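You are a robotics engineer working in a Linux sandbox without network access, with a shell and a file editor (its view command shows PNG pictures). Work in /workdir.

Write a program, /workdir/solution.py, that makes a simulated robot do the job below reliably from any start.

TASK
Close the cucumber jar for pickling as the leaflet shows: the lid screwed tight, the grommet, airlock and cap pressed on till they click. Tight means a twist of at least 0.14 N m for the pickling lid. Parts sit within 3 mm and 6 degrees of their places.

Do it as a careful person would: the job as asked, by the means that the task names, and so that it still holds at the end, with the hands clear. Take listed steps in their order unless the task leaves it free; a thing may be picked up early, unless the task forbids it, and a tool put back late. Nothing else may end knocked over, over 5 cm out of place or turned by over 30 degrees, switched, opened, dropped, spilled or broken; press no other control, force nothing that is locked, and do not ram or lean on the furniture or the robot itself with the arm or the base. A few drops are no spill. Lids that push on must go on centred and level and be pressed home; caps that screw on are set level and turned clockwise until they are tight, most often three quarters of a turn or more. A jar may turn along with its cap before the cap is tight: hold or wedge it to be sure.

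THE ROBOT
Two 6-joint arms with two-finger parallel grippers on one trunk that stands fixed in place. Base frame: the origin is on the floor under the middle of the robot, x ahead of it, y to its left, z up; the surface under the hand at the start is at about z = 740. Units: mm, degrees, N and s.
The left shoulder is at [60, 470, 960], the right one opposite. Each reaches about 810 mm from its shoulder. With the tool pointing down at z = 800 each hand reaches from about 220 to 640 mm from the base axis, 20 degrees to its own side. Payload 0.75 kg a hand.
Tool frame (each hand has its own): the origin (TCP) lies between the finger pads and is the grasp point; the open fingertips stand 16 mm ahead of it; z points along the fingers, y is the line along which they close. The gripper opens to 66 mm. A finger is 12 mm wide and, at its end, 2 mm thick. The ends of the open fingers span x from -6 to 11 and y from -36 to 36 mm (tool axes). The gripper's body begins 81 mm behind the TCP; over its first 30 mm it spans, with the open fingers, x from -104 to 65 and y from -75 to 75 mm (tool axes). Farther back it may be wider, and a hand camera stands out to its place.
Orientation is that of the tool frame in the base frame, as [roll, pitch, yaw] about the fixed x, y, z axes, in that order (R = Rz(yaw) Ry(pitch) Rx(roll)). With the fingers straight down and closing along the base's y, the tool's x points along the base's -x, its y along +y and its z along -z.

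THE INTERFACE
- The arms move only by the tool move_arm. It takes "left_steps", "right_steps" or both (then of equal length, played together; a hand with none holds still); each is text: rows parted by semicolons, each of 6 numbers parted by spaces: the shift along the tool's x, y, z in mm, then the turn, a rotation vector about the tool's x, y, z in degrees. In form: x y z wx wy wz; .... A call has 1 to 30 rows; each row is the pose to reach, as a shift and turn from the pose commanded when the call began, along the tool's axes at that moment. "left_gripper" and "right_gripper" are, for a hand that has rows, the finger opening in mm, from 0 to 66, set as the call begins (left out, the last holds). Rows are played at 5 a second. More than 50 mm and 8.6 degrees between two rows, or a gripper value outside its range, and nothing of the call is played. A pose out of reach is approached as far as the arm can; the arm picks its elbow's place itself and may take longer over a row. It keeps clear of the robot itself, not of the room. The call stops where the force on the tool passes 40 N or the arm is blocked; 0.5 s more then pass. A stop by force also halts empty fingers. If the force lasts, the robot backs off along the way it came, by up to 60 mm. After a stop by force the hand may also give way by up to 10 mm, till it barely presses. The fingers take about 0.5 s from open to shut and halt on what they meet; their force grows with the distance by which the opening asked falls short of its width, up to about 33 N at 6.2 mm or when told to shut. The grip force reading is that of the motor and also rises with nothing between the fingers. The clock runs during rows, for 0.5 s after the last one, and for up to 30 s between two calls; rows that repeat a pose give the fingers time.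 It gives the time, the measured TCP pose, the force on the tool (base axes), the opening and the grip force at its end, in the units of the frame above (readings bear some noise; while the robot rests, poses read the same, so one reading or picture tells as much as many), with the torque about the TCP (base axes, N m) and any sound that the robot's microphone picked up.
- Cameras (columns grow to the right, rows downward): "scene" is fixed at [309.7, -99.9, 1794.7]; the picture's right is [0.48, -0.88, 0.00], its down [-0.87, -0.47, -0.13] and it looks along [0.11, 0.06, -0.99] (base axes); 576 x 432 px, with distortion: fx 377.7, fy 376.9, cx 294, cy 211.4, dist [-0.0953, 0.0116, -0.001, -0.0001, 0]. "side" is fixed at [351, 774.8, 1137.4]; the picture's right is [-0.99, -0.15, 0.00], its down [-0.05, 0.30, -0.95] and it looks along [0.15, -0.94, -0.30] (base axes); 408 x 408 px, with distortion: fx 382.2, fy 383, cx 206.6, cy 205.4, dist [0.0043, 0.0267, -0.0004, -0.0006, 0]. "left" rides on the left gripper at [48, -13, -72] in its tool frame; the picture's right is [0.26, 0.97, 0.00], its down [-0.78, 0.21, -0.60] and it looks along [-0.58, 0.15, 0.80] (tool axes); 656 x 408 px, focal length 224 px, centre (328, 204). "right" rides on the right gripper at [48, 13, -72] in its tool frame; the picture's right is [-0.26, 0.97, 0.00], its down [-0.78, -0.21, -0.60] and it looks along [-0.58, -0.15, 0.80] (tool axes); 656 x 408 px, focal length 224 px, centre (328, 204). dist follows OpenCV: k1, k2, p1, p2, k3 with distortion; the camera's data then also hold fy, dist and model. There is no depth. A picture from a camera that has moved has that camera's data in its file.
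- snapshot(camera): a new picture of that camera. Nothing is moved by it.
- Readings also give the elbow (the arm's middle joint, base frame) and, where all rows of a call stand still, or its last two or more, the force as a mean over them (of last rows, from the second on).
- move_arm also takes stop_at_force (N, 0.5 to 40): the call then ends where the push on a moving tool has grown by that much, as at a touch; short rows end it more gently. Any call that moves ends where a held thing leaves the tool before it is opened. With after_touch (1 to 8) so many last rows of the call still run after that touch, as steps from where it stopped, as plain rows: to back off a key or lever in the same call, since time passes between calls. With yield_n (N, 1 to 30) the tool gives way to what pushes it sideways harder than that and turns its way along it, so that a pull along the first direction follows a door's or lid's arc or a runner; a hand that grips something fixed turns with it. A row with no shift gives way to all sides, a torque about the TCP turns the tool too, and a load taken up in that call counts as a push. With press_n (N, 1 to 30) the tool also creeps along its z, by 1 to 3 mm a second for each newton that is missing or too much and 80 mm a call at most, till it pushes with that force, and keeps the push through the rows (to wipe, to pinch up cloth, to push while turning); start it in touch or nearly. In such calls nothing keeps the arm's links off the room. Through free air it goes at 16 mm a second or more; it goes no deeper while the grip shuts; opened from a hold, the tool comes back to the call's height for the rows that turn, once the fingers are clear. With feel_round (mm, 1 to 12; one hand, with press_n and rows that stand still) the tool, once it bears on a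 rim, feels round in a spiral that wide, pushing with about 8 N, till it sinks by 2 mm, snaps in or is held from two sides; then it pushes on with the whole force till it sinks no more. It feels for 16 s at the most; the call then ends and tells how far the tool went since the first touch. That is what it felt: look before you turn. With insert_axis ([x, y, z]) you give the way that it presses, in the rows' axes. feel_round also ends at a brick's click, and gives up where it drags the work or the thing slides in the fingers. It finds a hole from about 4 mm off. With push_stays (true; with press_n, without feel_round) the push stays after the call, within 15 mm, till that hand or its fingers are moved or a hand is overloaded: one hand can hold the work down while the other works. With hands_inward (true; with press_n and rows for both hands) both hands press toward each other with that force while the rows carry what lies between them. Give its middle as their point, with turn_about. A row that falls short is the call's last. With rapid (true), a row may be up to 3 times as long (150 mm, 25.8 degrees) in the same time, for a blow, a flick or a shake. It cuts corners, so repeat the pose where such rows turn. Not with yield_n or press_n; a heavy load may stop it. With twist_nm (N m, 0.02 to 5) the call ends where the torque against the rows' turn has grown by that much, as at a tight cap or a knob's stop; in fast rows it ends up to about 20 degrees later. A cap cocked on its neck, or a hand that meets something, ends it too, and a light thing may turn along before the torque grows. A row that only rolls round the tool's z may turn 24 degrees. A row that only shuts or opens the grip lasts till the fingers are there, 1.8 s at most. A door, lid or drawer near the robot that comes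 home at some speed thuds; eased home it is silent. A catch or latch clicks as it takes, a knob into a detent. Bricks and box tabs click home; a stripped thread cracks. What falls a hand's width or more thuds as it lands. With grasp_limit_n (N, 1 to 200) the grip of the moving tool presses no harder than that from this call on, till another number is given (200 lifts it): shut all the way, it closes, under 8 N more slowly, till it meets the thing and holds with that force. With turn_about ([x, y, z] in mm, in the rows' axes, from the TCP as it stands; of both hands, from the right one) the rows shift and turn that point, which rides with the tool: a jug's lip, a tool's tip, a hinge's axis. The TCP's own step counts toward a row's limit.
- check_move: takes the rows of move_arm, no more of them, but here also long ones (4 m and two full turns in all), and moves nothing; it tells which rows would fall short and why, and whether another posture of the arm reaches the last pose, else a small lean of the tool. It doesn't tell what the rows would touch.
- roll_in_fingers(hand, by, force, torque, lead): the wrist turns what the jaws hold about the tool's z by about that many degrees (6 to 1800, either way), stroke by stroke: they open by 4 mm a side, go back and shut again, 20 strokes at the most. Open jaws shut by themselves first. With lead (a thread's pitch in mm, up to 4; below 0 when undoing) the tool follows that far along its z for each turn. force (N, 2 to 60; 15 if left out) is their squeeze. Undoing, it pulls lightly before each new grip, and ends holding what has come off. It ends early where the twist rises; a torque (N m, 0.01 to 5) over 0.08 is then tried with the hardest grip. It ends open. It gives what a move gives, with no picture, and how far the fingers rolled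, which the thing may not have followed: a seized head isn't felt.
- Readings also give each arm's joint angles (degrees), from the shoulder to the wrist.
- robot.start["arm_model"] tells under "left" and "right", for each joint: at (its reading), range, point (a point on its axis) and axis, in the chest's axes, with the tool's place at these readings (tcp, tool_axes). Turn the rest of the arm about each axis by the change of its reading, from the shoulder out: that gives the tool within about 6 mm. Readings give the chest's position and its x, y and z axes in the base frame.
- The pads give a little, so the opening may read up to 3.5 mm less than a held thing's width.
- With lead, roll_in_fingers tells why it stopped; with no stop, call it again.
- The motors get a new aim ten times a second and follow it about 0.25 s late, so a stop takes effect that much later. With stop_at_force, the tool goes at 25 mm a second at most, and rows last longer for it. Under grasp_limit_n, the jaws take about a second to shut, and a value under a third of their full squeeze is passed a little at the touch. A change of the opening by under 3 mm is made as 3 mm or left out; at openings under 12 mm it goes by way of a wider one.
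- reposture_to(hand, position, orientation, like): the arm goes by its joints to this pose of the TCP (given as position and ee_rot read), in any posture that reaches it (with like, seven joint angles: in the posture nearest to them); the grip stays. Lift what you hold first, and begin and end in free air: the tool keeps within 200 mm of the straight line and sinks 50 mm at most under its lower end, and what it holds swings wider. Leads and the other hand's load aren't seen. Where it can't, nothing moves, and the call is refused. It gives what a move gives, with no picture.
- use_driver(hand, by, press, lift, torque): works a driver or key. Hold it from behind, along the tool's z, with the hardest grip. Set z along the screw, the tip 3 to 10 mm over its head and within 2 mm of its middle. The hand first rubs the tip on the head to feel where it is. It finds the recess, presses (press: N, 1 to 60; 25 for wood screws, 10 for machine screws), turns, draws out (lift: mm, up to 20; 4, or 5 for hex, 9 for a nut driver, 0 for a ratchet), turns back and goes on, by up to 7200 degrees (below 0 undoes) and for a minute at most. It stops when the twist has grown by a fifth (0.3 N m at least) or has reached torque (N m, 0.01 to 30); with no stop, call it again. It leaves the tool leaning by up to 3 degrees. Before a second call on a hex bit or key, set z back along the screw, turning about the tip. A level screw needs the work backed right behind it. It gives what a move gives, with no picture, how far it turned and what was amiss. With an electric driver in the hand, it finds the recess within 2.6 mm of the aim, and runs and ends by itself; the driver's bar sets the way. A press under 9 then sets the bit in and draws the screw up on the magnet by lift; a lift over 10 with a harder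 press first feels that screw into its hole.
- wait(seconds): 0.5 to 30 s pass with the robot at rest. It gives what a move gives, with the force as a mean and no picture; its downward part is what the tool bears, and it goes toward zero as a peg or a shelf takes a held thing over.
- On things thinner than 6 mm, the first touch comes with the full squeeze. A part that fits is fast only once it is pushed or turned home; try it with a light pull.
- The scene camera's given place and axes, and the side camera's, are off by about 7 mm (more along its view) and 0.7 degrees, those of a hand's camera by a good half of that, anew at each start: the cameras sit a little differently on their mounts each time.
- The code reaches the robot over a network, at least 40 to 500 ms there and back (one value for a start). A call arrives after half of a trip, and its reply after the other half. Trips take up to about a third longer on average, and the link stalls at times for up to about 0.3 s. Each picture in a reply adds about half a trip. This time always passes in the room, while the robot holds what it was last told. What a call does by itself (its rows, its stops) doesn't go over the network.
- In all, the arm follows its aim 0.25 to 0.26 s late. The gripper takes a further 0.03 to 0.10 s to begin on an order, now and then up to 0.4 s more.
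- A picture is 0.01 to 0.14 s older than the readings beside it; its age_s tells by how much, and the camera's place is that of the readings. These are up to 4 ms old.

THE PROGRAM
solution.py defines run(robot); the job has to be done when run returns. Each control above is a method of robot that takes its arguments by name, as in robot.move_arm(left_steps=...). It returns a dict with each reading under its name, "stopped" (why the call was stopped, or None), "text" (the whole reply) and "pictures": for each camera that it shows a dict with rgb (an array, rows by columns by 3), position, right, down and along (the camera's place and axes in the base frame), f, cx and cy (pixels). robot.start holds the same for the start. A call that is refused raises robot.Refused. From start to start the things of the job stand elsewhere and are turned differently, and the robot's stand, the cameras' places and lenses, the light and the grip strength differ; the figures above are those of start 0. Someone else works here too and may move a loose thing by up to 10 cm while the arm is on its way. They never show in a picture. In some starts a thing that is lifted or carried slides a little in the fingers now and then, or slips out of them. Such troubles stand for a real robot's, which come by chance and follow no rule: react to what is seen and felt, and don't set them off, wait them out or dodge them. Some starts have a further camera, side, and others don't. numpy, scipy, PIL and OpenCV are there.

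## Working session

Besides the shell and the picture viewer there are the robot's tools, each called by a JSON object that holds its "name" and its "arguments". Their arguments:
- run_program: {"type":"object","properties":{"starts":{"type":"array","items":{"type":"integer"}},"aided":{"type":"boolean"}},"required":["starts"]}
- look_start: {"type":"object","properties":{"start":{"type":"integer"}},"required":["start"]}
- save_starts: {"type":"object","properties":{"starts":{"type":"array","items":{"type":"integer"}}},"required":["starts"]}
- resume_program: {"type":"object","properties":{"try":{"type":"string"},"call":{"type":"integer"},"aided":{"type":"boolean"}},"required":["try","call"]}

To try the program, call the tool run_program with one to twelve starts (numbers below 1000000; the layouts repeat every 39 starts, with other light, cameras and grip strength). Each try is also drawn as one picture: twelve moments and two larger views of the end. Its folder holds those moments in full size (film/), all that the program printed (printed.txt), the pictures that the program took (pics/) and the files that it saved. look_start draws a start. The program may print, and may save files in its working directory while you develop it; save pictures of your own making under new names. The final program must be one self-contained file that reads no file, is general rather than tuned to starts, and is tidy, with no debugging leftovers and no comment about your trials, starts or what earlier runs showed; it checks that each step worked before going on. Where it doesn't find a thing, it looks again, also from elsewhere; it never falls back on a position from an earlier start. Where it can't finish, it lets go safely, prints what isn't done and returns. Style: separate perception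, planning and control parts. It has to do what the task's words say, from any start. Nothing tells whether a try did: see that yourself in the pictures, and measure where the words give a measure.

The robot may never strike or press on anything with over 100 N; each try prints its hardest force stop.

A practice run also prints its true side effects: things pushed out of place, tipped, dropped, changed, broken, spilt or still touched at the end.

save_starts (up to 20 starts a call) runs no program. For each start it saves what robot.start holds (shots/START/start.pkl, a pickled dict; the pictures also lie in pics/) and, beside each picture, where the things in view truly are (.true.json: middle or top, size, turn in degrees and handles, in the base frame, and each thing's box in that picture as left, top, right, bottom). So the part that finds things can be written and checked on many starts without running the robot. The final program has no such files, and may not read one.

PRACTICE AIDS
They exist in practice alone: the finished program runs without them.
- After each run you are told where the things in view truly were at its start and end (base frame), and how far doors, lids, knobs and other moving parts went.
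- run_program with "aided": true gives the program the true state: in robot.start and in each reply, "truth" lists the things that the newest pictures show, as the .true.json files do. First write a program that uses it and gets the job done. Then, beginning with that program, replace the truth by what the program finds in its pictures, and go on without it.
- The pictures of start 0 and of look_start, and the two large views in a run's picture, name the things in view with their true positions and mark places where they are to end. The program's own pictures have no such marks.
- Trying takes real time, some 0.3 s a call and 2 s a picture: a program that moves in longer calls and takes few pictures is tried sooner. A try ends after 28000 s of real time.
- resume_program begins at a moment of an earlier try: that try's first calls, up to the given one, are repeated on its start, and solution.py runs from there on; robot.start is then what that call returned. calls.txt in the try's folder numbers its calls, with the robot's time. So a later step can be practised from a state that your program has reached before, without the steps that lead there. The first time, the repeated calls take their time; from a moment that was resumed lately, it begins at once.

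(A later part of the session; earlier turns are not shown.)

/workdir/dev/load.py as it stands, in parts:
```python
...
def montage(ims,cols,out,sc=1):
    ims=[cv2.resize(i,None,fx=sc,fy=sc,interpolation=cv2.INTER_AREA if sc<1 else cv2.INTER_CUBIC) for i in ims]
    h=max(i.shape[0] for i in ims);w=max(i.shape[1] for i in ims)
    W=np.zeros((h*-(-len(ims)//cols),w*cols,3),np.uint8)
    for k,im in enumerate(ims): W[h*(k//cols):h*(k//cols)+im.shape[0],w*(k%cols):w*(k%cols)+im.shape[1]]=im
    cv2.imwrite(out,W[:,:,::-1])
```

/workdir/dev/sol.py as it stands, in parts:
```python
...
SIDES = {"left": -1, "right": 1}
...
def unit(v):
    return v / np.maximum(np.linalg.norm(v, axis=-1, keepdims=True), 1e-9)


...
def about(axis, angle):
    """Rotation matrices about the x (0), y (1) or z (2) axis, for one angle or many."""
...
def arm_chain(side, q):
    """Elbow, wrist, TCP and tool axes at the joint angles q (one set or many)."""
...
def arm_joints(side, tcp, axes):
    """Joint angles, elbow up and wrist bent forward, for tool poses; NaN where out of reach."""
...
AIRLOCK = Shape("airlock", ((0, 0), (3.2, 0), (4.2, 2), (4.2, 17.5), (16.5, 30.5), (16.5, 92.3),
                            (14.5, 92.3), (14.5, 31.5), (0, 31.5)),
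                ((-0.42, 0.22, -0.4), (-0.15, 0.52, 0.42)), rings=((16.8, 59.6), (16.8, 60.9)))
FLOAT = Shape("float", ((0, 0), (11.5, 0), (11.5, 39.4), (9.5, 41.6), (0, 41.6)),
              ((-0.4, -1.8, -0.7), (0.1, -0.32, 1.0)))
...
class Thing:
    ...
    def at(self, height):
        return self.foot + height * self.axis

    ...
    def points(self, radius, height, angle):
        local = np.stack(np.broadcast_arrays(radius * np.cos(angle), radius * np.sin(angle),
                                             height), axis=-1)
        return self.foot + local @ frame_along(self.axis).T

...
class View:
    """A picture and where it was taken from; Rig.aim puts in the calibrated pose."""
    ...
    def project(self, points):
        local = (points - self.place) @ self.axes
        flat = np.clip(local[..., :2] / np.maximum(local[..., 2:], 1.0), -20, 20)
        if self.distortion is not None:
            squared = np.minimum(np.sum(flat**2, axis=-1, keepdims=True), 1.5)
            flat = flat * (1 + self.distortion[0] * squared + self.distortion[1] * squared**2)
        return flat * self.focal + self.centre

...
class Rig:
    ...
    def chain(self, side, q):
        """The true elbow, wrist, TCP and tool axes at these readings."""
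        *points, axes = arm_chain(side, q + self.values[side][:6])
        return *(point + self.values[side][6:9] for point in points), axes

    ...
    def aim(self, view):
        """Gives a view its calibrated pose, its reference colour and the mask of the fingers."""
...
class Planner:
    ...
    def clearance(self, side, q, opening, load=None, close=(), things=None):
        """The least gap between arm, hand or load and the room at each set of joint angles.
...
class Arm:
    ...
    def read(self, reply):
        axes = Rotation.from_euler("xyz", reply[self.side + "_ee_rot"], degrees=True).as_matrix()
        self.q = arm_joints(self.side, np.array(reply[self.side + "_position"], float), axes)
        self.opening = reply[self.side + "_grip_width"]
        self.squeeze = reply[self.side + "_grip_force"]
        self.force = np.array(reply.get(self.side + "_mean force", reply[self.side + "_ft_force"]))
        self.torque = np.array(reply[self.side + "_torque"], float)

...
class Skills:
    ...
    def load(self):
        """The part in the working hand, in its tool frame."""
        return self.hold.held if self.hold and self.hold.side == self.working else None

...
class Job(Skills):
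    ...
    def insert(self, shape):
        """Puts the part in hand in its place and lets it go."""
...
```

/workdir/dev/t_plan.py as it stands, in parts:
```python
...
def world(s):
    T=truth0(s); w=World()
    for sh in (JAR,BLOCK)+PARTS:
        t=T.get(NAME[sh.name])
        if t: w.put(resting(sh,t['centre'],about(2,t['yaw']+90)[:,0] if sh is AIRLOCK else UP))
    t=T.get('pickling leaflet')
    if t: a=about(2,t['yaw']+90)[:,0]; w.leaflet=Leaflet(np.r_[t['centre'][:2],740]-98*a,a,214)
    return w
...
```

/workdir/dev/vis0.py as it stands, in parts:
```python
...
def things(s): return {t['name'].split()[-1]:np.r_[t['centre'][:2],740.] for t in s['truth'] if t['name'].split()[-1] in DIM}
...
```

View /workdir/runs/020_start6/film.png

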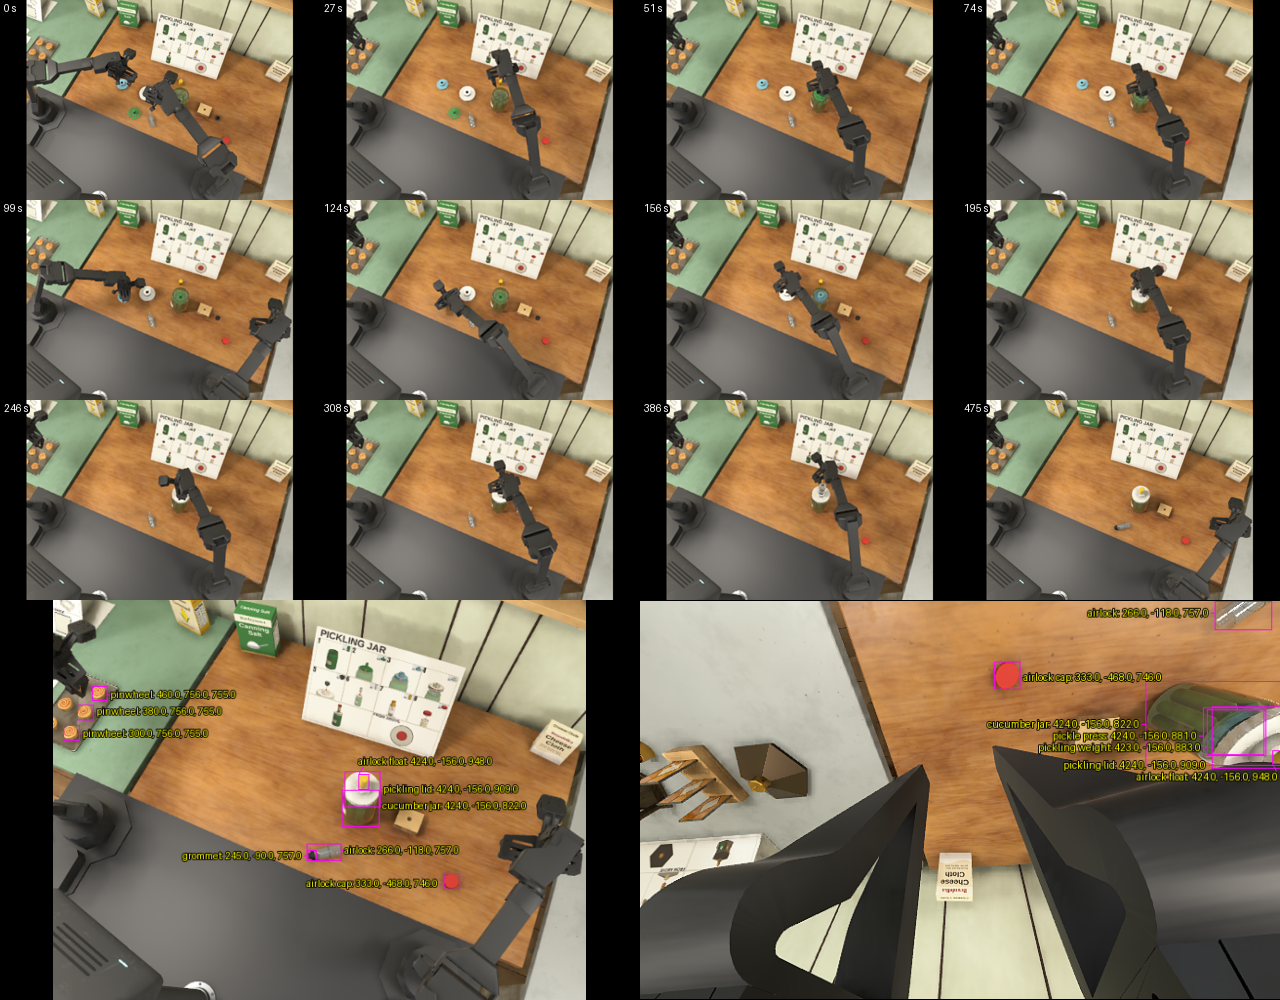

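```bash
cd /workdir && cat dev/load.py dev/src/10_geometry.py && cat dev/rec.py && grep -n "blocked" runs/020_start*/calls.txt | cut -c1-400 | head
```

```text
import pickle,cv2,glob,json,numpy as np
def load(d):
    f=open(d+'/rec.pkl','rb'); L=[]
    while True:
        try: n,kw,r=pickle.load(f)
        except Exception: return L
        for p in r['pictures'].values(): p['rgb']=cv2.imdecode(p['rgb'],1)
        L.append((n,kw,r))
def truth0(s):
    T={}
    for f in glob.glob(f'/workdir/shots/{s}/pics/*.true.json'):
        for t in json.load(open(f))['things']: T[t['name']]=t
    return T
def montage(ims,cols,out,sc=1):
    ims=[cv2.resize(i,None,fx=sc,fy=sc,interpolation=cv2.INTER_AREA if sc<1 else cv2.INTER_CUBIC) for i in ims]
    h=max(i.shape[0] for i in ims);w=max(i.shape[1] for i in ims)
    W=np.zeros((h*-(-len(ims)//cols),w*cols,3),np.uint8)
    for k,im in enumerate(ims): W[h*(k//cols):h*(k//cols)+im.shape[0],w*(k%cols):w*(k%cols)+im.shape[1]]=im
    cv2.imwrite(out,W[:,:,::-1])
"""Closes the cucumber jar for pickling: press, weight, lid, grommet, airlock, float, cap.

The file has five parts: geometry, perception, planning, control and the job itself.
Lengths are in mm, angles in degrees, forces in N and torques in N m.
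"""
from contextlib import suppress
from copy import copy
from dataclasses import dataclass, field, replace
from functools import cache
from itertools import product

import cv2
import numpy as np
from scipy.linalg import block_diag
from scipy.spatial.transform import Rotation

# =============================================================================================
# Geometry: rotations, the arms and the parts
# =============================================================================================

UP = np.array([0.0, 0.0, 1.0])
LEVEL = np.array([1.0, 1.0, 0.0])
SIDES = {"left": -1, "right": 1}
JOINT_MIN = np.array([-175.0, -104.0, 2.0, -175.0, -105.0, -175.0])
JOINT_MAX = np.array([175.0, 70.0, 178.0, 175.0, 126.0, 175.0])
UPPER_ARM = np.array([60.0, 0.0, 300.0])
FOREARM = 300.0
WRIST_TO_TCP = 199.7


class Trouble(Exception):
    """A step did not work out; the message says what was seen or felt."""


def unit(v):
    return v / np.maximum(np.linalg.norm(v, axis=-1, keepdims=True), 1e-9)


def level_length(v):
    return np.hypot(v[..., 0], v[..., 1])


def turn(rotvec):
    return Rotation.from_rotvec(rotvec, degrees=True).as_matrix()


def rotvec_of(matrix):
    return Rotation.from_matrix(matrix).as_rotvec(degrees=True)


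def about(axis, angle):
    """Rotation matrices about the x (0), y (1) or z (2) axis, for one angle or many."""
    a = np.radians(angle)
    i, j = (axis + 1) % 3, (axis + 2) % 3
    m = np.zeros(np.shape(a) + (3, 3))
    m[..., axis, axis] = 1.0
    m[..., i, i] = m[..., j, j] = np.cos(a)
    m[..., j, i] = np.sin(a)
    m[..., i, j] = -np.sin(a)
    return m


def frame_along(axis):
    """A rotation whose z is the given axis."""
    z = unit(np.asarray(axis, float))
    x = unit(np.cross([0.0, 1.0, 0.0] if abs(z[1]) < 0.9 else [1.0, 0.0, 0.0], z))
    return np.column_stack([x, np.cross(z, x), z])


def angle_between(a, b):
    return np.degrees(np.arccos(np.clip(np.sum(unit(a) * unit(b), axis=-1), -1, 1)))


def bearing(v):
    return np.degrees(np.arctan2(v[..., 1], v[..., 0]))


def hand_axes(heading, tilt):
    """Tool axes with a level closing line, the fingers leaning by tilt toward the heading."""
    return about(2, heading) @ about(1, 180.0 - np.asarray(tilt, float))


def shoulder(side):
    return np.array([60.0, -470.0 * SIDES[side], 960.0])


def arm_chain(side, q):
    """Elbow, wrist, TCP and tool axes at the joint angles q (one set or many)."""
    s = SIDES[side]
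    axes = about(2, s * q[..., 0]) @ about(1, q[..., 1])
    elbow = shoulder(side) + axes @ UPPER_ARM
    axes = axes @ about(1, q[..., 2])
    wrist = elbow + FOREARM * axes[..., 2]
    axes = axes @ about(2, s * q[..., 3]) @ about(1, q[..., 4]) @ about(2, s * q[..., 5])
    return elbow, wrist, wrist + WRIST_TO_TCP * axes[..., 2], axes


def arm_joints(side, tcp, axes):
    """Joint angles, elbow up and wrist bent forward, for tool poses; NaN where out of reach."""
    s = SIDES[side]
    wrist = tcp - WRIST_TO_TCP * axes[..., 2] - shoulder(side)
    upper = np.linalg.norm(UPPER_ARM)
    crank = np.degrees(np.arctan2(UPPER_ARM[0], UPPER_ARM[2]))
    cosine = (np.sum(wrist**2, axis=-1) - upper**2 - FOREARM**2) / (2 * upper * FOREARM)
    bend = np.arccos(np.where(np.abs(cosine) <= 1, cosine, np.nan))
    lean = np.arctan2(np.hypot(wrist[..., 0], wrist[..., 1]), wrist[..., 2])
    lean = lean - np.arctan2(FOREARM * np.sin(bend), upper + FOREARM * np.cos(bend))
    waist, lift, elbow = bearing(wrist), np.degrees(lean) - crank, np.degrees(bend) + crank
    m = np.swapaxes(about(2, waist) @ about(1, lift + elbow), -1, -2) @ axes
    roll = np.degrees(np.arctan2(m[..., 1, 2], m[..., 0, 2]))
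    pitch = np.degrees(np.arccos(np.clip(m[..., 2, 2], -1, 1)))
    spin = np.degrees(np.arctan2(m[..., 2, 1], -m[..., 2, 0]))
    return np.stack([s * waist, lift, elbow, s * roll, pitch, s * spin], axis=-1)


def arm_jacobian(side, q, point=(0.0, 0.0, 0.0)):
    """Shift (mm) of a point of the tool and turn (degrees) of the tool, per degree of each joint."""
    _, _, tcp, axes = arm_chain(side, q + np.vstack([np.zeros(6), 1e-3 * np.eye(6)]))
    places = tcp + axes @ np.asarray(point, float)
    return 1e3 * np.hstack([places[1:] - places[0], rotvec_of(axes[1:] @ axes[0].T)]).T

import pickle as _pk, sys as _sys
np.set_printoptions(precision=2, suppress=True, linewidth=170)
class Recorder:
    """Writes every call and reply to rec.pkl (a stream of pickles)."""
    def __init__(s, robot):
        s._r=robot; s.start=robot.start; s.Refused=robot.Refused; s.f=open('rec.pkl','wb'); s.n=0; s.last=robot.start; s.put('start',{},robot.start)
    def put(s,name,kw,r):
        r=dict(r); r['pictures']={k:dict(p,rgb=cv2.imencode('.png',p['rgb'],[cv2.IMWRITE_PNG_COMPRESSION,1])[1]) for k,p in (r.get('pictures') or {}).items()}
        _pk.dump((name,kw,r),s.f); s.f.flush()
    def __getattr__(s,name):
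        def call(**kw):
            r=getattr(s._r,name)(**kw); s.n+=1; s.put(name,kw,r); s.last=r; return r
        return call
```

```bash
cd /workdir && cat > dev/ck.py <<'EOF'
"""Offline: load a checkpoint of a run and its recording."""
import sys,os,pickle,numpy as np
sys.path.insert(0,'/workdir/dev')
from load import *
import builtins
G={'__name__':'solx'}
import types
mod=types.ModuleType('solx'); sys.modules['solx']=mod
exec(compile(open('/workdir/dev/sol.py').read(),'sol.py','exec'),mod.__dict__)
globals().update({k:v for k,v in mod.__dict__.items() if not k.startswith('__')})
builtins._G=mod.__dict__
np.set_printoptions(precision=2,suppress=True,linewidth=170)
class U(pickle.Unpickler):
    def persistent_load(s,n): return None if n=='ROBOT' else mod.__dict__[n.upper()]
def ck(run,tag): return U(open(f'/workdir/runs/{run}/ck_{tag}.pkl','rb')).load()[0]
def rec(run): return load('/workdir/runs/'+run)
def qof(r,side):
    return arm_joints(side,np.array(r[side+'_position'],float),Rotation.from_euler('xyz',r[side+'_ee_rot'],degrees=True).as_matrix())
def viewof(job,L,n):
    name,kw,r=L[n]; cam=kw['camera']
    op=next(x[2][cam+'_grip_width'] for x in L[n::-1] if cam+'_grip_width' in x[2]) if cam in SIDES else None
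    return job.rig.aim(View(cam,r['pictures'][cam],op))
EOF
cat > /tmp/a.py <<'EOF'
import sys; sys.path.insert(0,'/workdir/dev')
from ck import *
job=ck('020_start6','float'); L=rec('020_start6')
print(L[272][2]['stopped']); print(L[272][2]['text'][:1500])
A=job.world.things[AIRLOCK]; print(A.foot, A.at(92))
for n in (266,268,270,271,273,274,277,281,284):
    q=qof(L[n][2],'right'); e,w,t,ax=job.rig.chain('right',q)
    top=A.at(92.3); u=unit(e-w); s=(top-w)@u
    ring=A.points(16.5,92.3,np.arange(0,6.28,.1)); S=(ring-w)@u; D=np.linalg.norm(ring-w-S[:,None]*u,axis=1); i=D.argmin()
    F=about(2,q[0])@about(1,q[1]+q[2])@about(2,q[3])
    print(n,q.round(1),'w',w.round(0),'e',e.round(0),'s %.0f d %.1f'%(S[i],D[i]),((ring[i]-w)@F).round(0),'clr',job.planner.clearance('right',q[None],30.,None,[FLOAT]).round(1))
EOF
python3 /tmp/a.py
```

```text
stopped in row 4 (right hand): the arm was blocked (forearm on something outside); the commanded pose is now the measured one
time_s: 373.3
left_position: [302.2, 538.5, 1113.2]
left_ee_rot: [179.8, 0.3, 169.8]
left_ft_force: [0.7, -0.6, 0.9]
left_torque: [0.03, 0.0, 0.01]
left_grip_width: 37.1
left_grip_force: 0.0
left_joint angles: [-15.8, -19.7, 0.0, 100.1, 0.0, 99.4, -26.1]
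left_elbow: [15.9, 458.1, 1261.9]
right_position: [561.9, -112.9, 805.0]
right_ee_rot: [179.5, 12.4, -118.3]
right_ft_force: [-6.4, -4.1, -1.1]
right_torque: [-0.01, -0.07, -0.01]
right_grip_width: 30.6
right_grip_force: 0.1
right_joint angles: [33.4, 58.2, 0.0, 44.8, 6.8, 66.5, -30.5]
right_elbow: [298.9, -312.1, 1067.9]
right joints allow a turn about the tool's z of: [200.0, -140.0]
the right forearm leant on something, up to 44 N
chest position: [-0.0, -0.2, 960.0]
chest axes: [[1.0, 0.0, 0.0], [0.0, 1.0, 0.0], [0.0, 0.0, 1.0]]
hardest press of base, trunk or arm so far: 44 N
stops so far: 1
stopped in row 4 (right hand): the arm was blocked (forearm on something outside); the commanded pose is now the measured one
[ 427.94 -154.65  917.  ] [ 427.94 -154.65 1009.  ]
266 [ 33.6  56.2  40.7   6.6  74.9 -29.8] w [ 540. -147. 1041.] e [ 292. -313. 1077.] s 91 d 58.3 [ 47.  34. -91.] clr [25.2]
268 [ 33.5  58.5  44.1   6.7  67.7 -30.1] w [ 540. -148. 1001.] e [ 296. -310. 1066.] s 95 d 41.7 [ 17.  38. -95.] clr [12.6]
270 [ 33.5  58.4  44.3   7.   67.4 -30.5] w [ 540. -148. 1000.] e [ 296. -311. 1066.] s 95 d 42.2 [ 17.  38. -95.] clr [13.1]
271 [ 33.5  59.   42.9   6.7  68.2 -30.5] w [ 542. -147. 1001.] e [ 297. -310. 1063.] s 96 d 42.3 [ 17.  39. -97.] clr [13.4]
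273 [ 33.3  57.2  47.2   7.2  64.  -30.4] w [ 537. -152.  998.] e [ 295. -313. 1072.] s 91 d 43.6 [ 17.  40. -91.] clr [11.9]
274 [ 33.2  56.1  49.6   7.3  62.2 -29.9] w [ 534. -155.  997.] e [ 293. -314. 1078.] s 87 d 44.2 [ 17.  41. -87.] clr [11.2]
277 [ 33.   56.1  49.3   7.4  62.  -30.1] w [ 536. -156.  998.] e [ 294. -315. 1077.] s 87 d 45.7 [ 18.  42. -87.] clr [11.5]
281 [ 33.5  56.5  42.5   6.   73.9 -29.4] w [ 539. -148. 1029.] e [ 293. -312. 1076.] s 91 d 52.8 [ 39.  36. -91.] clr [22.1]
284 [ 33.5  58.8  43.1   6.3  68.8 -29.8] w [ 541. -147. 1003.] e [ 297. -310. 1064.] s 96 d 42.2 [ 18.  38. -96.] clr [13.1]
```

```bash
cd /workdir && ls runs/020_start6/film && ls shots/6/pics start0/pics && python3 -c "
import pickle;d=pickle.load(open('shots/6/start.pkl','rb'));print(d['arm_model']['right'])"
```

```text
00_0s.png
01_27s.png
02_51s.png
03_74s.png
04_99s.png
05_124s.png
06_156s.png
07_195s.png
08_246s.png
09_308s.png
10_386s.png
11_475s.png
shots/6/pics:
000_left.json
000_left.png
000_left.true.json
000_right.json
000_right.png
000_right.true.json
000_scene.json
000_scene.png
000_scene.true.json
000_side.json
000_side.png
000_side.true.json

start0/pics:
000_left.json
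000_left.png
000_right.json
000_right.png
000_scene.json
000_scene.png
000_side.json
000_side.png
{'at': [59.85, 10.19, 0.0, 72.72, 0.04, 98.39, 59.59], 'range': [[-175.0, 175.0], [-104.0, 70.0], [0.0, 0.0], [2.0, 178.0], [-175.0, 175.0], [-105.0, 126.0], [-175.0, 175.0]], 'point': [[60.0, -470.0, -48.1], [60.0, -470.0, 0.0], [60.0, -470.0, 0.0], [116.1, -373.4, 284.7], [215.8, -201.8, 309.4], [265.6, -116.0, 321.8], [264.4, -118.0, 217.1]], 'axis': [[0.0, 0.0, 1.0], [-0.8647, 0.5022, 0.0], [0.0, 0.0, 0.0], [-0.8647, 0.5022, 0.0], [0.4984, 0.8581, 0.1235], [-0.8648, 0.5022, 0.0007], [-0.012, -0.0193, -0.9997]], 'slides': [False, False, False, False, False, False, False], 'tcp': [263.3, -119.9, 122.1], 'tool_axes': [[-0.9999, -0.0038, 0.0113], [-0.004, 0.9998, -0.0192], [-0.0112, -0.0193, -0.9998]]}
```

```bash
cd /workdir && cat > /tmp/a.py <<'EOF'
import sys; sys.path.insert(0,'/workdir/dev')
from ck import *
job=ck('020_start6','float'); L=rec('020_start6')
# overlay forearm frames on scene and side pictures
ims=[]
for s in (0,6,3,9):
    d=pickle.load(open(f'/workdir/shots/{s}/start.pkl','rb'))
    for cam in ('scene','side'):
        if cam not in d['pictures']: continue
        v=View(cam,d['pictures'][cam]); sc=3
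        im=cv2.resize(np.clip(255*(d['pictures'][cam]['rgb']/255.)**.6,0,255).astype(np.uint8),None,fx=sc,fy=sc,interpolation=cv2.INTER_CUBIC)
        P=[]
        for side in SIDES:
            q=qof(d,side); e,w,t,ax=arm_chain(side,q); F=about(2,SIDES[side]*q[0])@about(1,q[1]+q[2])
            for z in (0,50,100,150,200,250,300):
                box=w+np.array([[x,y,-z] for x,y in ((20,40),(20,-40),(-20,-40),(-20,40))])@F.T
                uv=(v.project(box)+.5)*sc; cv2.polylines(im,[uv.astype(np.int32)],True,(255,0,0),1); P.append(uv)
        P=np.vstack(P); x0,y0=np.maximum(P.min(0)-100,0).astype(int); x1,y1=(P.max(0)+100).astype(int)
        ims.append(im[y0:y1,x0:x1]); print(s,cam,ims[-1].shape)
montage(ims[:2],1,'/tmp/m.png')
EOF
python3 /tmp/a.py
```

```text
0 scene (834, 1422, 3)
0 side (252, 511, 3)
6 scene (945, 1405, 3)
6 side (236, 1224, 3)
3 scene (903, 1559, 3)
3 side (352, 618, 3)
9 scene (1296, 1541, 3)
9 side (512, 600, 3)
```

View /tmp/m.png

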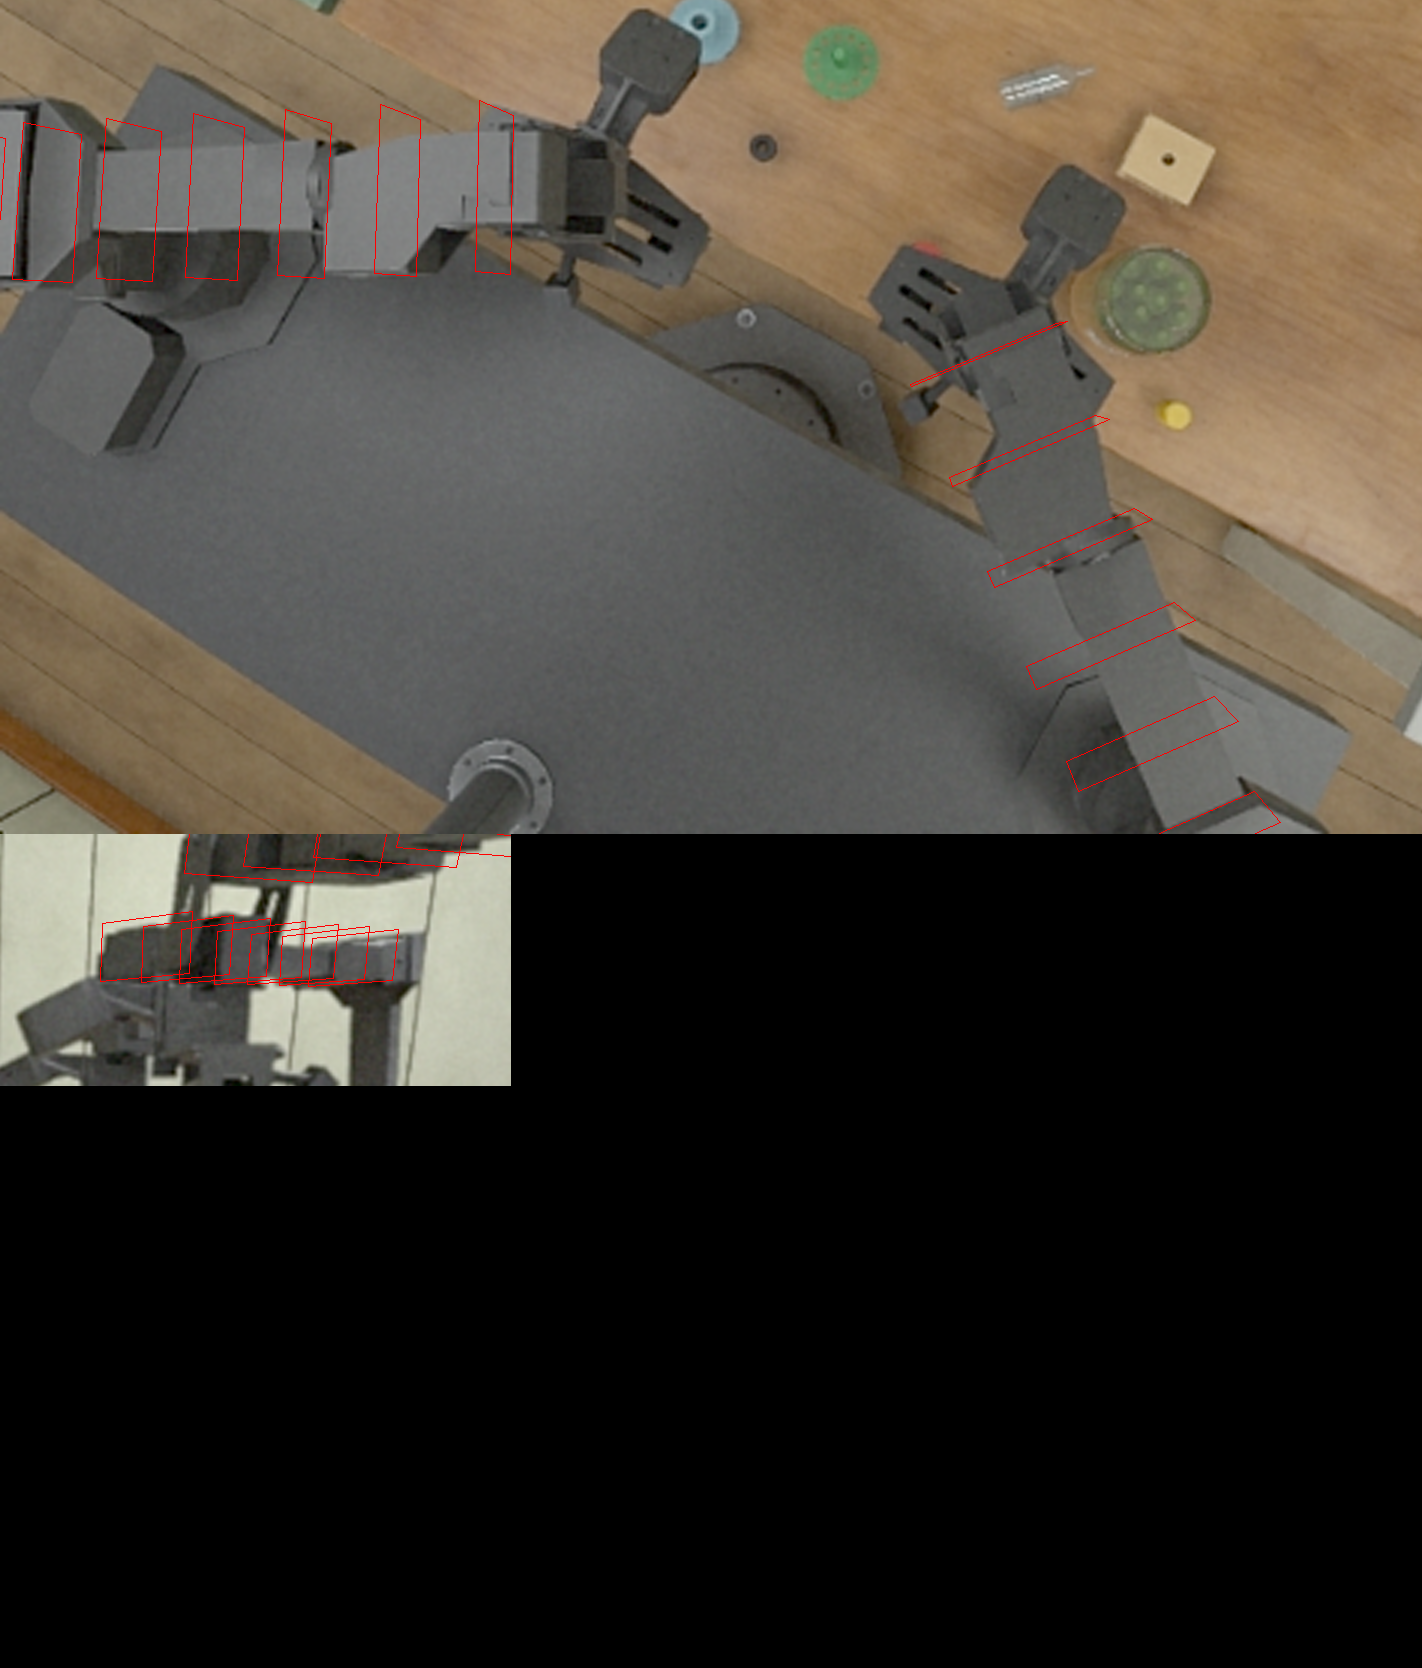

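```bash
cd /workdir
echo ---5; awk '/CHECKPOINT airlock/,0' runs/020_start5/log.txt | cut -c1-170 | head -40; echo ---2; awk '/CHECKPOINT airlock/,/HELD/' runs/020_start2/log.txt | cut -c1-170 | head -30;  echo ---3; awk '/CHECKPOINT grommet/,0' runs/020_start3/log.txt | cut -c1-170 | grep -v " off " | head -120
```

```text
---5
192 247.9 CHECKPOINT airlock call 192
192 247.9 PICK airlock right tilt 54 head 180 cost 2.7 [ 510.4 -331.   756.5]
193 256.8   mv r 16 p [ 487.8 -305.7  819.3] F [0.1 0.9 1.5] tz -0.05 g 49.4 0.1  
194 256.8     fit p194 airlock 0.53/1.00/0.95 d [ 0.4 -0.9 -2.1] 2.6 deg foot [ 544.2 -363.8  754.4] BAD
194 256.8 TROUBLE the airlock is not where it was
194 256.8 BACK_OFF
195 258.3   mv r 3 p [ 487.4 -306.5  819.3] F [-0.9 -1.1 -1.1] tz 0.03 g 49.4 0.2  
196 259.7   mv r 4 p [ 486.  -307.9  877.9] F [ 0.6 -1.1 -2.5] tz 0.02 g 49.4 0.1  
196 259.7 LOCATE
197 263.7   mv r 17 p [ 522.1 -299.   844.8] F [-4.2 -1.9 -0.4] tz 0.04 g 65.5 0.0  
198 263.7     fit p198 airlock 0.43/1.00/0.91 d [ 0.9 -0.6 -1.2] 2.8 deg foot [ 544.7 -363.5  755.3] BAD
198 263.7 SWEEP
199 266.6   mv r 10 p [ 265.  -196.1 1055.5] F [2.4 2.2 1.2] tz 0.04 g 65.5 0.0  
201 268.8   mv r 6 p [ 428.5 -190.9 1051.9] F [-4.5 -3.2 -1.5] tz -0.07 g 65.5 0.0  
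202 268.8 PICK airlock right tilt 54 head 180 cost 2.7 [ 511.7 -330.9  756.5]
203 278.2   mv r 17 p [ 490.5 -308.7  816.5] F [ 1.5  0.8 -0.4] tz -0.08 g 49.6 0.1  
204 278.2     fit p204 airlock 0.54/1.00/0.96 d [ 0.1 -0.  -1.6] 3.6 deg foot [ 544.7 -363.3  754.9] BAD
204 278.2 TROUBLE the airlock is not where it was
204 278.2 BACK_OFF
205 279.7   mv r 3 p [ 490.2 -308.6  816.4] F [-0.4 -0.9 -1. ] tz 0.06 g 49.6 0.1  
206 281.1   mv r 4 p [ 490.3 -308.6  877.8] F [-0.3  0.3 -2.9] tz 0.04 g 49.6 0.0  
206 281.1 LOCATE
207 285.2   mv r 17 p [ 523.8 -297.2  845.7] F [-3.5 -1.1  1.2] tz 0.05 g 65.6 0.0  
208 285.2     fit p208 airlock 0.44/1.00/0.90 d [-0.2 -0.7 -1.7] 2.9 deg foot [ 544.3 -364.   754.8] BAD
208 285.2 SWEEP
209 288.1   mv r 10 p [ 265.2 -197.6 1055.3] F [2.6 3.2 1.7] tz 0.05 g 65.6 0.1  
211 290.1   mv r 6 p [ 429.1 -189.5 1052.8] F [-5.7 -3.3 -3.8] tz -0.06 g 65.6 0.1  
212 290.1 PICK airlock right tilt 42 head 5 cost 3.6 [ 486.5 -312.9  756.5]
213 298.1   mv r 11 p [ 513.9 -336.9  820.6] F [-3.5 -1.   1.4] tz 0.02 g 49.6 0.0  
214 298.1     fit p214 airlock 0.43/1.00/0.94 d [ 0.9  0.2 -2.1] 0.2 deg foot [ 454.4 -280.4  754.4] BAD
214 298.1 TROUBLE the airlock is not where it was
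214 298.1 BACK_OFF
215 299.6   mv r 3 p [ 513.9 -336.7  820.3] F [ 2.8  1.  -0.2] tz 0.05 g 49.6 0.0  
216 301.0   mv r 4 p [ 512.2 -337.1  878. ] F [ 0.8  1.1 -1.7] tz 0.02 g 49.6 0.0  
216 301.0 LOCATE
217 304.2   mv r 12 p [ 559.9 -340.1  865.6] F [ 4.9  1.7 -1. ] tz -0.04 g 65.6 0.1  
218 304.2     fit p218 airlock 0.57/0.71/0.89 d [-0.2 -3.3  0.5] 2.8 deg foot [ 453.3 -283.9  757. ] 
218 304.2     fit p218 airlock 0.57/0.71/0.89 d [-0.  -0.1  0.2] 0.0 deg foot [ 453.3 -284.   757.2] 
218 304.2 PICK airlock right tilt 42 head 5 cost 3.5 [ 487.8 -314.6  757.2]
219 312.2   mv r 12 p [ 517.2 -334.2  822.3] F [-4.6 -0.5  0.6] tz 0.04 g 49.6 0.1  
---2
238 300.5 CHECKPOINT airlock call 238
238 300.5 PICK airlock left tilt 54 head 170 cost 4.0 [406.8 -99.8 756.5]
239 309.1   mv r 15 p [ 310.1 -541.3 1110.3] F [ 3.  -0.6  1.4] tz -0.02 g 49.8 0.0  
240 313.5   mv l 19 p [400.9 -62.8 809.3] F [-2.8  4.7  0.9] tz -0.06 g 49.0 0.0  
241 313.5     fit p241 airlock 0.25/1.00/0.33 d [ 2.  14.1  0.9] 2.8 deg foot [ 411.4 -131.8  757.4] BAD
241 313.5 TROUBLE the airlock is not where it was
241 313.5 BACK_OFF
242 315.1   mv l 3 p [401.1 -63.3 809. ] F [1.1 0.  0.6] tz -0.05 g 49.0 0.0  
243 316.5   mv l 4 p [404.1 -61.6 865.2] F [-0.4 -0.7 -2.3] tz -0.01 g 49.0 0.0  
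243 316.5 LOCATE
244 321.4   mv l 21 p [420.9 -65.9 875.6] F [-2.4  3.5  1.5] tz 0.01 g 65.9 0.1  
245 321.4     fit p245 airlock 0.11/0.94/0.00 d [3.6 5.7 0.5] 0.2 deg foot [ 413.  -140.2  757. ] BAD
245 321.4 SWEEP
246 324.7   mv l 11 p [ 262.6  195.3 1058.7] F [ 2.  -3.5  0.5] tz 0.0 g 65.9 0.0  
248 326.9   mv l 6 p [ 430.3  190.7 1052.2] F [-5.8  2.3 -3.1] tz 0.05 g 65.9 0.1  
249 326.9 PICK airlock left tilt 54 head 180 cost 3.3 [418.3 -17.3 756.5]
250 336.5   mv l 17 p [410.4  16.2 816.1] F [ 0.6 -0.5  1.1] tz -0.06 g 49.0 0.1  
251 336.5     fit p251 airlock 0.68/1.00/0.96 d [ 1.7 14.6  0.4] 3.5 deg foot [424.5 -48.6 756.9] 
251 336.5     fit p251 airlock 0.68/1.00/0.99 d [-0.3  1.2 -0. ] 0.2 deg foot [424.1 -47.4 756.9] 
252 338.2   mv l 3 p [401.5  30.6 802.3] F [ 3.4 -3.4 -1.9] tz -0.03 g 49.0 0.0  
253 339.5   mv l 3 p [402.  31. 763.] F [-2.9  2.6  2.6] tz -0.02 g 49.0 0.1  
254 339.5     fit p254 airlock 0.67/1.00/1.00 d [ 0.2  0.4 -0.8] 0.0 deg foot [424.4 -47.  756. ] 
255 340.9   mv l 2 p [404.5  30.1 755.7] F [-2.3  2.2  2. ] tz -0.04 g 49.0 0.1  
255 340.9     off [0.1 0.1 0. ]
256 342.5   mv l 4 p [405.7  28.8 756.3] F [-1.7  1.5  1.9] tz -0.06 g 33.3 33.1  
256 342.5 HELD [-1.5  0.   0.2] [-0.81 -0.   -0.59]
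---3
184 287.6 CHECKPOINT grommet call 184
184 287.6 PICK grommet right tilt 18 head 60 cost 1.7 [ 466.5 -381.7  748.4]
185 292.7   mv l 17 p [ 301.   540.4 1113.2] F [2.5 0.1 2.6] tz 0.04 g 49.9 0.1  
186 295.8   mv r 11 p [ 471.3 -384.9  827.9] F [-1.2 -0.3  1.5] tz -0.01 g 38.1 0.1  
187 295.8     fit p187 grommet 0.93/1.00/1.00 d [-0.8 -3.6  2.3] 0.0 deg foot [ 465.7 -385.2  742.3] 
187 295.8     fit p187 grommet 0.93/1.00/1.00 d [-0.1 -0.2  0.4] 0.0 deg foot [ 465.5 -385.4  742.6] 
188 298.0   mv r 3 p [ 466.9 -384.1  776.7] F [1.2 0.8 1.3] tz -0.02 g 38.1 0.0  
189 298.0     fit p189 grommet 0.18/1.00/0.00 d [-1.  -1.8  0.1] 0.0 deg foot [ 464.5 -387.2  742.7] BAD
189 298.0 TROUBLE the grommet is not between the fingers
189 298.0 BACK_OFF
190 300.1   mv r 3 p [ 466.4 -385.1  775.6] F [ 2.3  0.5 -0.7] tz 0.01 g 38.1 0.0  
191 301.8   mv r 4 p [ 464.3 -385.2  835.4] F [-0.8  0.6 -2.7] tz 0.04 g 38.1 0.0  
191 301.8 LOCATE
192 304.5   mv r 9 p [ 517.  -392.9  830. ] F [-4.3 -1.2  0.4] tz 0.02 g 66.0 0.0  
193 304.5     fit p193 grommet 0.12/1.00/0.00 d [ 2.  -1.   0.2] 0.0 deg foot [ 467.5 -386.4  742.8] BAD
193 304.5 SWEEP
194 308.2   mv r 11 p [ 263.7 -197.9 1059.7] F [3.  2.6 1.8] tz 0.07 g 66.0 0.2  
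196 310.9   mv r 6 p [ 426.  -189.8 1049.4] F [-6.2 -3.4 -3.4] tz -0.06 g 66.0 0.1  
197 310.9 PICK grommet right tilt 18 head 45 cost 1.5 [ 496.6 -426.   748.4]
198 314.6   mv r 10 p [ 499.6 -422.4  821.7] F [ 3.6  0.4 -0.9] tz -0.02 g 38.1 0.0  
199 314.6     fit p199 grommet 0.91/1.00/1.00 d [-0.4 -2.   2.6] 0.0 deg foot [ 496.3 -428.1  742.6] 
199 314.6     fit p199 grommet 0.90/1.00/1.00 d [-0.2 -0.1  0.3] 0.0 deg foot [ 496.1 -428.2  743. ] 
200 316.7   mv r 3 p [ 498.7 -425.   779.1] F [2.  0.5 2.6] tz -0.01 g 38.1 0.1  
201 316.7     fit p201 grommet 0.88/1.00/1.00 d [-0.5 -0.5 -0.2] 0.0 deg foot [ 495.6 -428.7  742.8] 
202 318.8   mv r 3 p [ 495.9 -426.   769. ] F [-0.2  0.2  1.3] tz 0.04 g 38.1 0.1  
203 320.1   mv r 2 p [ 496.2 -426.9  768.9] F [-1.2  0.7  0.7] tz -0.06 g 38.1 0.1  
204 321.3   mv r 2 p [ 498.  -426.6  770. ] F [0.  0.1 1.2] tz -0.01 g 38.1 0.1  
205 324.9   mv r 9 p [ 498.4 -427.5  769.4] F [-0.2  0.2  1. ] tz 0.01 g 19.8 4.4  
205 324.9 HELD [ 0.3  0.  -1.4] [-0.32  0.   -0.95]
206 326.7   mv r 4 p [ 497.3 -428.6  825.9] F [-1.1  0.  -3. ] tz 0.03 g 19.8 4.2  
207 326.7     fit p207 grommet 0.53/0.63/0.99 d [ 2.   1.9 -2.4] 1.6 deg foot [ 497.5 -428.8  796.8] BAD
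207 326.7     fit p207 grommet 0.63/0.64/0.99 d [ 4.3  4.2 -4.7] 6.2 deg foot [ 499.8 -426.4  794.6] 
207 326.7 SLID [-4.3 -0.   6.3] 6.2 deg
207 326.7 INSERT
207 326.7 TROUBLE the grommet is held in a way that does not reach the jar
207 326.7 BACK_OFF
208 328.8   mv r 3 p [ 497.4 -428.5  826.6] F [ 1.5 -0.7 -0.7] tz 0.04 g 19.8 3.3  
209 330.5   mv r 4 p [ 496.4 -428.2  887.2] F [ 0.4  0.3 -2.2] tz 0.0 g 19.8 4.5  
209 330.5 FIND_JAR
210 333.4   mv r 10 p [ 304.7 -538.3 1106.5] F [-0.2  1.1 -2.4] tz 0.07 g 19.8 4.2  
211 337.5   mv l 16 p [ 447.9   22.7 1001.1] F [-5.1  6.2 -1.6] tz -0.03 g 65.7 0.0  
212 337.5     fit p212 lid 0.93/0.93/0.95 d [-0.4 -0.3 -0.1] 0.0 deg foot [439.4  17.7 891.4] 
212 337.5 PUT_ASIDE
212 337.5 SET_DOWN
213 342.4   mv l 16 p [ 302.  542. 1113.] F [2.1 0.5 1.6] tz 0.01 g 65.7 0.1  
214 346.3   mv r 15 p [353.4 -99.2 833.8] F [ 0.7 -1.1  0.6] tz 0.01 g 19.8 3.5  
215 347.7   mv r 3 p [ 351.8 -101.3  779.6] F [-0.1  0.4  1.6] tz 0.04 g 19.8 4.6  
216 349.0   mv r 2 p [ 350.4 -101.   774.5] F [ 0.9 -0.3  0.9] tz 0.05 g 19.8 4.3  
217 350.3   mv r 2 p [350.1 -99.1 771.2] F [-0.3  0.   1.8] tz 0.0 g 19.8 4.1  
218 351.6   mv r 2 p [350.6 -99.4 769.2] F [-3.  -2.7  6.1] tz -0.05 g 19.8 4.8  
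219 353.4   mv r 2 p [351.2 -99.4 764.9] F [-2.2 -1.9  5.9] tz -0.03 g 20.1 4.2  
220 354.8   mv r 3 p [351.2 -98.8 765.1] F [ 0.4  0.9 -0.4] tz -0.06 g 20.1 3.5  
221 356.2   mv r 2 p [351.4 -99.  765.1] F [ 0.   0.1 -0.2] tz -0.03 g 38.1 0.1  
222 357.9   mv r 4 p [350.6 -98.6 827.3] F [-1.7 -0.7 -2.3] tz -0.06 g 38.1 0.1  
222 357.9 PICK grommet left tilt 18 head 300 cost 1.0 [349.9 -99.1 748.4]
223 362.1   mv r 15 p [ 302.9 -541.2 1109.7] F [1.7 0.5 0.6] tz -0.04 g 38.1 0.1  
224 367.5   mv l 22 p [ 345.6 -104.2  822.1] F [-4.3  7.5  0.9] tz 0.01 g 37.8 0.0  
225 367.5     fit p225 grommet 0.85/1.00/1.00 d [-2.2 -0.7  1.6] 0.0 deg foot [347.7 -99.8 741.6] 
225 367.5     fit p225 grommet 0.85/1.00/1.00 d [ 0.1  0.5 -0. ] 0.0 deg foot [347.7 -99.4 741.6] 
226 369.8   mv l 3 p [ 346.1 -107.5  782.2] F [ 0.6 -0.5  1.6] tz -0.01 g 37.8 0.0  
227 369.8     fit p227 grommet 0.90/1.00/1.00 d [-0.2  0.1 -0.3] 0.0 deg foot [347.5 -99.3 741.3] 
228 371.8   mv l 3 p [ 344.1 -106.1  771. ] F [ 2.  -2.5  1.2] tz 0.03 g 37.8 0.0  
229 373.1   mv l 2 p [ 344.  -107.3  776.6] F [-2.7  5.2  1.1] tz 0.02 g 37.8 0.0  
230 374.3   mv l 2 p [ 344.6 -109.   776.7] F [0.  0.2 1. ] tz 0.0 g 37.8 0.0  
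231 375.6   mv l 2 p [ 343.9 -106.   773.1] F [-2.1  4.7  1.6] tz -0.02 g 37.8 0.0  
232 377.1   mv l 2 p [ 344.3 -107.7  773.5] F [ 1.4 -1.8  0.4] tz 0.02 g 37.8 0.0  
233 380.8   mv l 9 p [ 344.2 -107.9  773.1] F [-0.2  1.1  1.4] tz 0.0 g 22.9 2.4  
233 380.8 HELD [ 0.6  0.  -1.4] [-0.31 -0.   -0.95]
234 382.4   mv l 4 p [ 345.2 -106.4  825. ] F [ 0.6 -0.5 -2.3] tz -0.04 g 22.9 2.2  
235 382.4     fit p235 grommet 0.69/0.66/1.00 d [ 0.9 -1.7 -1.4] 2.2 deg foot [ 349.  -100.3  791.8] 
235 382.4 INSERT
236 385.5   mv l 8 p [ 410.6   12.3 1041.4] F [ 0.7 -0.2 -1.4] tz 0.04 g 22.9 2.4  
237 385.5     fit p237 grommet 0.64/0.66/1.00 d [ 1.4 -2.3 -2.9] 3.0 deg foot [ 414.1   15.5 1007.2] 
237 385.5 SLID [-1.7 -0.4  3.6] 3.0 deg
237 385.5     fit p237 lid 0.91/0.96/0.98 d [ 0.4  0.7 -0.2] 0.0 deg foot [439.7  18.4 891.1] 
238 387.8   mv l 4 p [436.6  12.6 990.1] F [-0.4 -0.8  0.8] tz 0.04 g 22.9 2.5  
239 389.3   mv l 3 p [436.   13.9 974.8] F [ 1.1 -2.5  0.8] tz 0.01 g 22.9 2.2  
240 389.3     fit p240 grommet 0.64/0.66/1.00 d [ 0.4 -0.6 -0.3] 0.8 deg foot [438.6  17.8 940.3] 
240 389.3     fit p240 lid 0.81/0.70/0.97 d [-0.2 -0.3 -0.1] 0.0 deg foot [439.5  18.2 891. ] 
241 391.9   mv l 3 p [438.1  12.4 968.6] F [-0.6 -0.5  1.8] tz 0.04 g 25.4 4.7  
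242 393.2   mv l 2 p [437.6  14.2 963.1] F [ 1.  -2.8  0.8] tz -0.01 g 25.7 3.6  
243 394.4   mv l 2 p [437.1  13.3 959.6] F [ 1.  -2.4  1.8] tz -0.02 g 25.7 3.5  
244 395.7   mv l 2 p [437.7  12.5 957.6] F [ 2.7 -3.6  3.4] tz 0.05 g 25.7 3.9  
245 397.0   mv l 2 p [438.4  12.5 955.5] F [ 4.  -5.1  4.5] tz -0.03 g 25.7 3.9  
246 398.3   mv l 2 p [437.8  13.2 953. ] F [ 3.  -4.   4.2] tz 0.03 g 25.7 4.2  
247 398.3     fit p247 grommet 0.48/0.75/0.98 d [ 1.2 -1.5  1.4] 1.7 deg foot [441.4  16.3 920.1] BAD
247 398.3     fit p247 grommet 0.43/0.75/0.99 d [ 1.4 -1.4  0.9] 0.5 deg foot [441.6  16.4 919.6] BAD
247 398.3 LOWERED True
247 398.3 LEAVE
248 401.2   mv l 2 p [437.9  13.1 953.4] F [-0.2  0.3  0.1] tz 0.04 g 37.8 0.0  
249 402.7   mv l 3 p [438.2  13.3 991.6] F [-5.   6.3 -1.6] tz 0.05 g 37.8 0.0  
249 402.7 INSPECT
250 404.0   mv l 2 p [438.2  13.5 989.1] F [ 0.1  0.6 -0.8] tz -0.02 g 49.6 0.0  
251 404.0     fit p251 lid 0.82/0.77/1.00 d [ 0.3 -0.  -0. ] 0.0 deg foot [439.8  18.1 891. ] 
251 404.0     fit p251 grommet 0.45/1.00/0.98 d [ 0.5 -0.1  0.4] 4.2 deg foot [440.3  18.1 920.9] BAD
251 404.0 TROUBLE the grommet does not show in its place
251 404.0 BACK_OFF
252 406.1   mv l 3 p [438.   13.6 989.3] F [ 0.  -1.1 -0.7] tz 0.01 g 49.6 0.1  
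253 407.5   mv l 3 p [ 438.    14.8 1049.8] F [-2.7  3.9 -2.1] tz 0.02 g 49.6 0.1  
253 407.5 FIND_JAR
254 409.1   mv l 3 p [ 446.4   19.7 1004.9] F [ 4.6 -6.   1.4] tz 0.02 g 65.7 0.0  
255 409.1     fit p255 lid 0.79/0.80/1.00 d [ 0.5 -0.   0.2] 0.0 deg foot [440.3  18.1 891.1] 
255 409.1 LOCATE
256 411.5   mv l 4 p [ 451.1    0.9 1016.9] F [ 5.8 -6.2  1.6] tz -0.08 g 65.7 0.1  
257 411.5     fit p257 lid 0.65/0.67/0.68 d [-0.9  0.6  0.9] 0.0 deg foot [439.4  18.7 892.1] 
257 411.5     fit p257 grommet 0.51/1.00/1.00 d [ 1.2 -1.2  1.9] 0.9 deg foot [441.5  16.9 920.9] BAD
257 411.5     fit p257 grommet 0.86/1.00/1.00 d [-1.7  2.5  4. ] 19.9 deg foot [438.6  20.6 923. ] 
257 411.5     fit p257 grommet 0.55/1.00/0.99 d [ 1.  -1.   1.1] 0.6 deg foot [441.3  17.1 921.6] 
257 411.5     fit p257 grommet 0.74/1.00/1.00 d [-1.5  2.2  2.4] 16.8 deg foot [438.8  20.4 922.9] 
257 411.5     fit p257 grommet 0.60/1.00/0.98 d [ 0.6 -0.7 -3.5] 0.2 deg foot [440.9  17.5 923. ] 
257 411.5     fit p257 grommet 0.65/1.00/0.98 d [-0.3  1.1 -2.4] 11.2 deg foot [440.   19.2 924.1] 
257 411.5 PICK grommet left tilt 36 head 310 cost 1.1 [440.3  18.3 930.9]
258 414.3   mv l 3 p [ 439.7   13.9 1015.9] F [-4.6  5.9 -2.2] tz 0.03 g 49.6 0.0  
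259 414.3 TROUBLE the grommet is not where it was
259 414.3 BACK_OFF
260 416.2   mv l 3 p [ 440.4   13.  1017. ] F [ 3.1 -3.5  1.2] tz -0.02 g 37.8 0.1  
261 417.9   mv l 4 p [ 428.9   27.5 1069.9] F [-1.5  1.6 -2.1] tz 0.02 g 37.8 0.0  
261 417.9 FIND_JAR
262 419.6   mv l 4 p [ 444.8   21.1 1021.9] F [-5.6  5.8 -2.5] tz -0.05 g 65.7 0.1  
263 419.6     fit p263 lid 0.68/0.93/0.80 d [ 0.6 -1.  -0.5] 0.0 deg foot [440.   17.7 891.6] 
```

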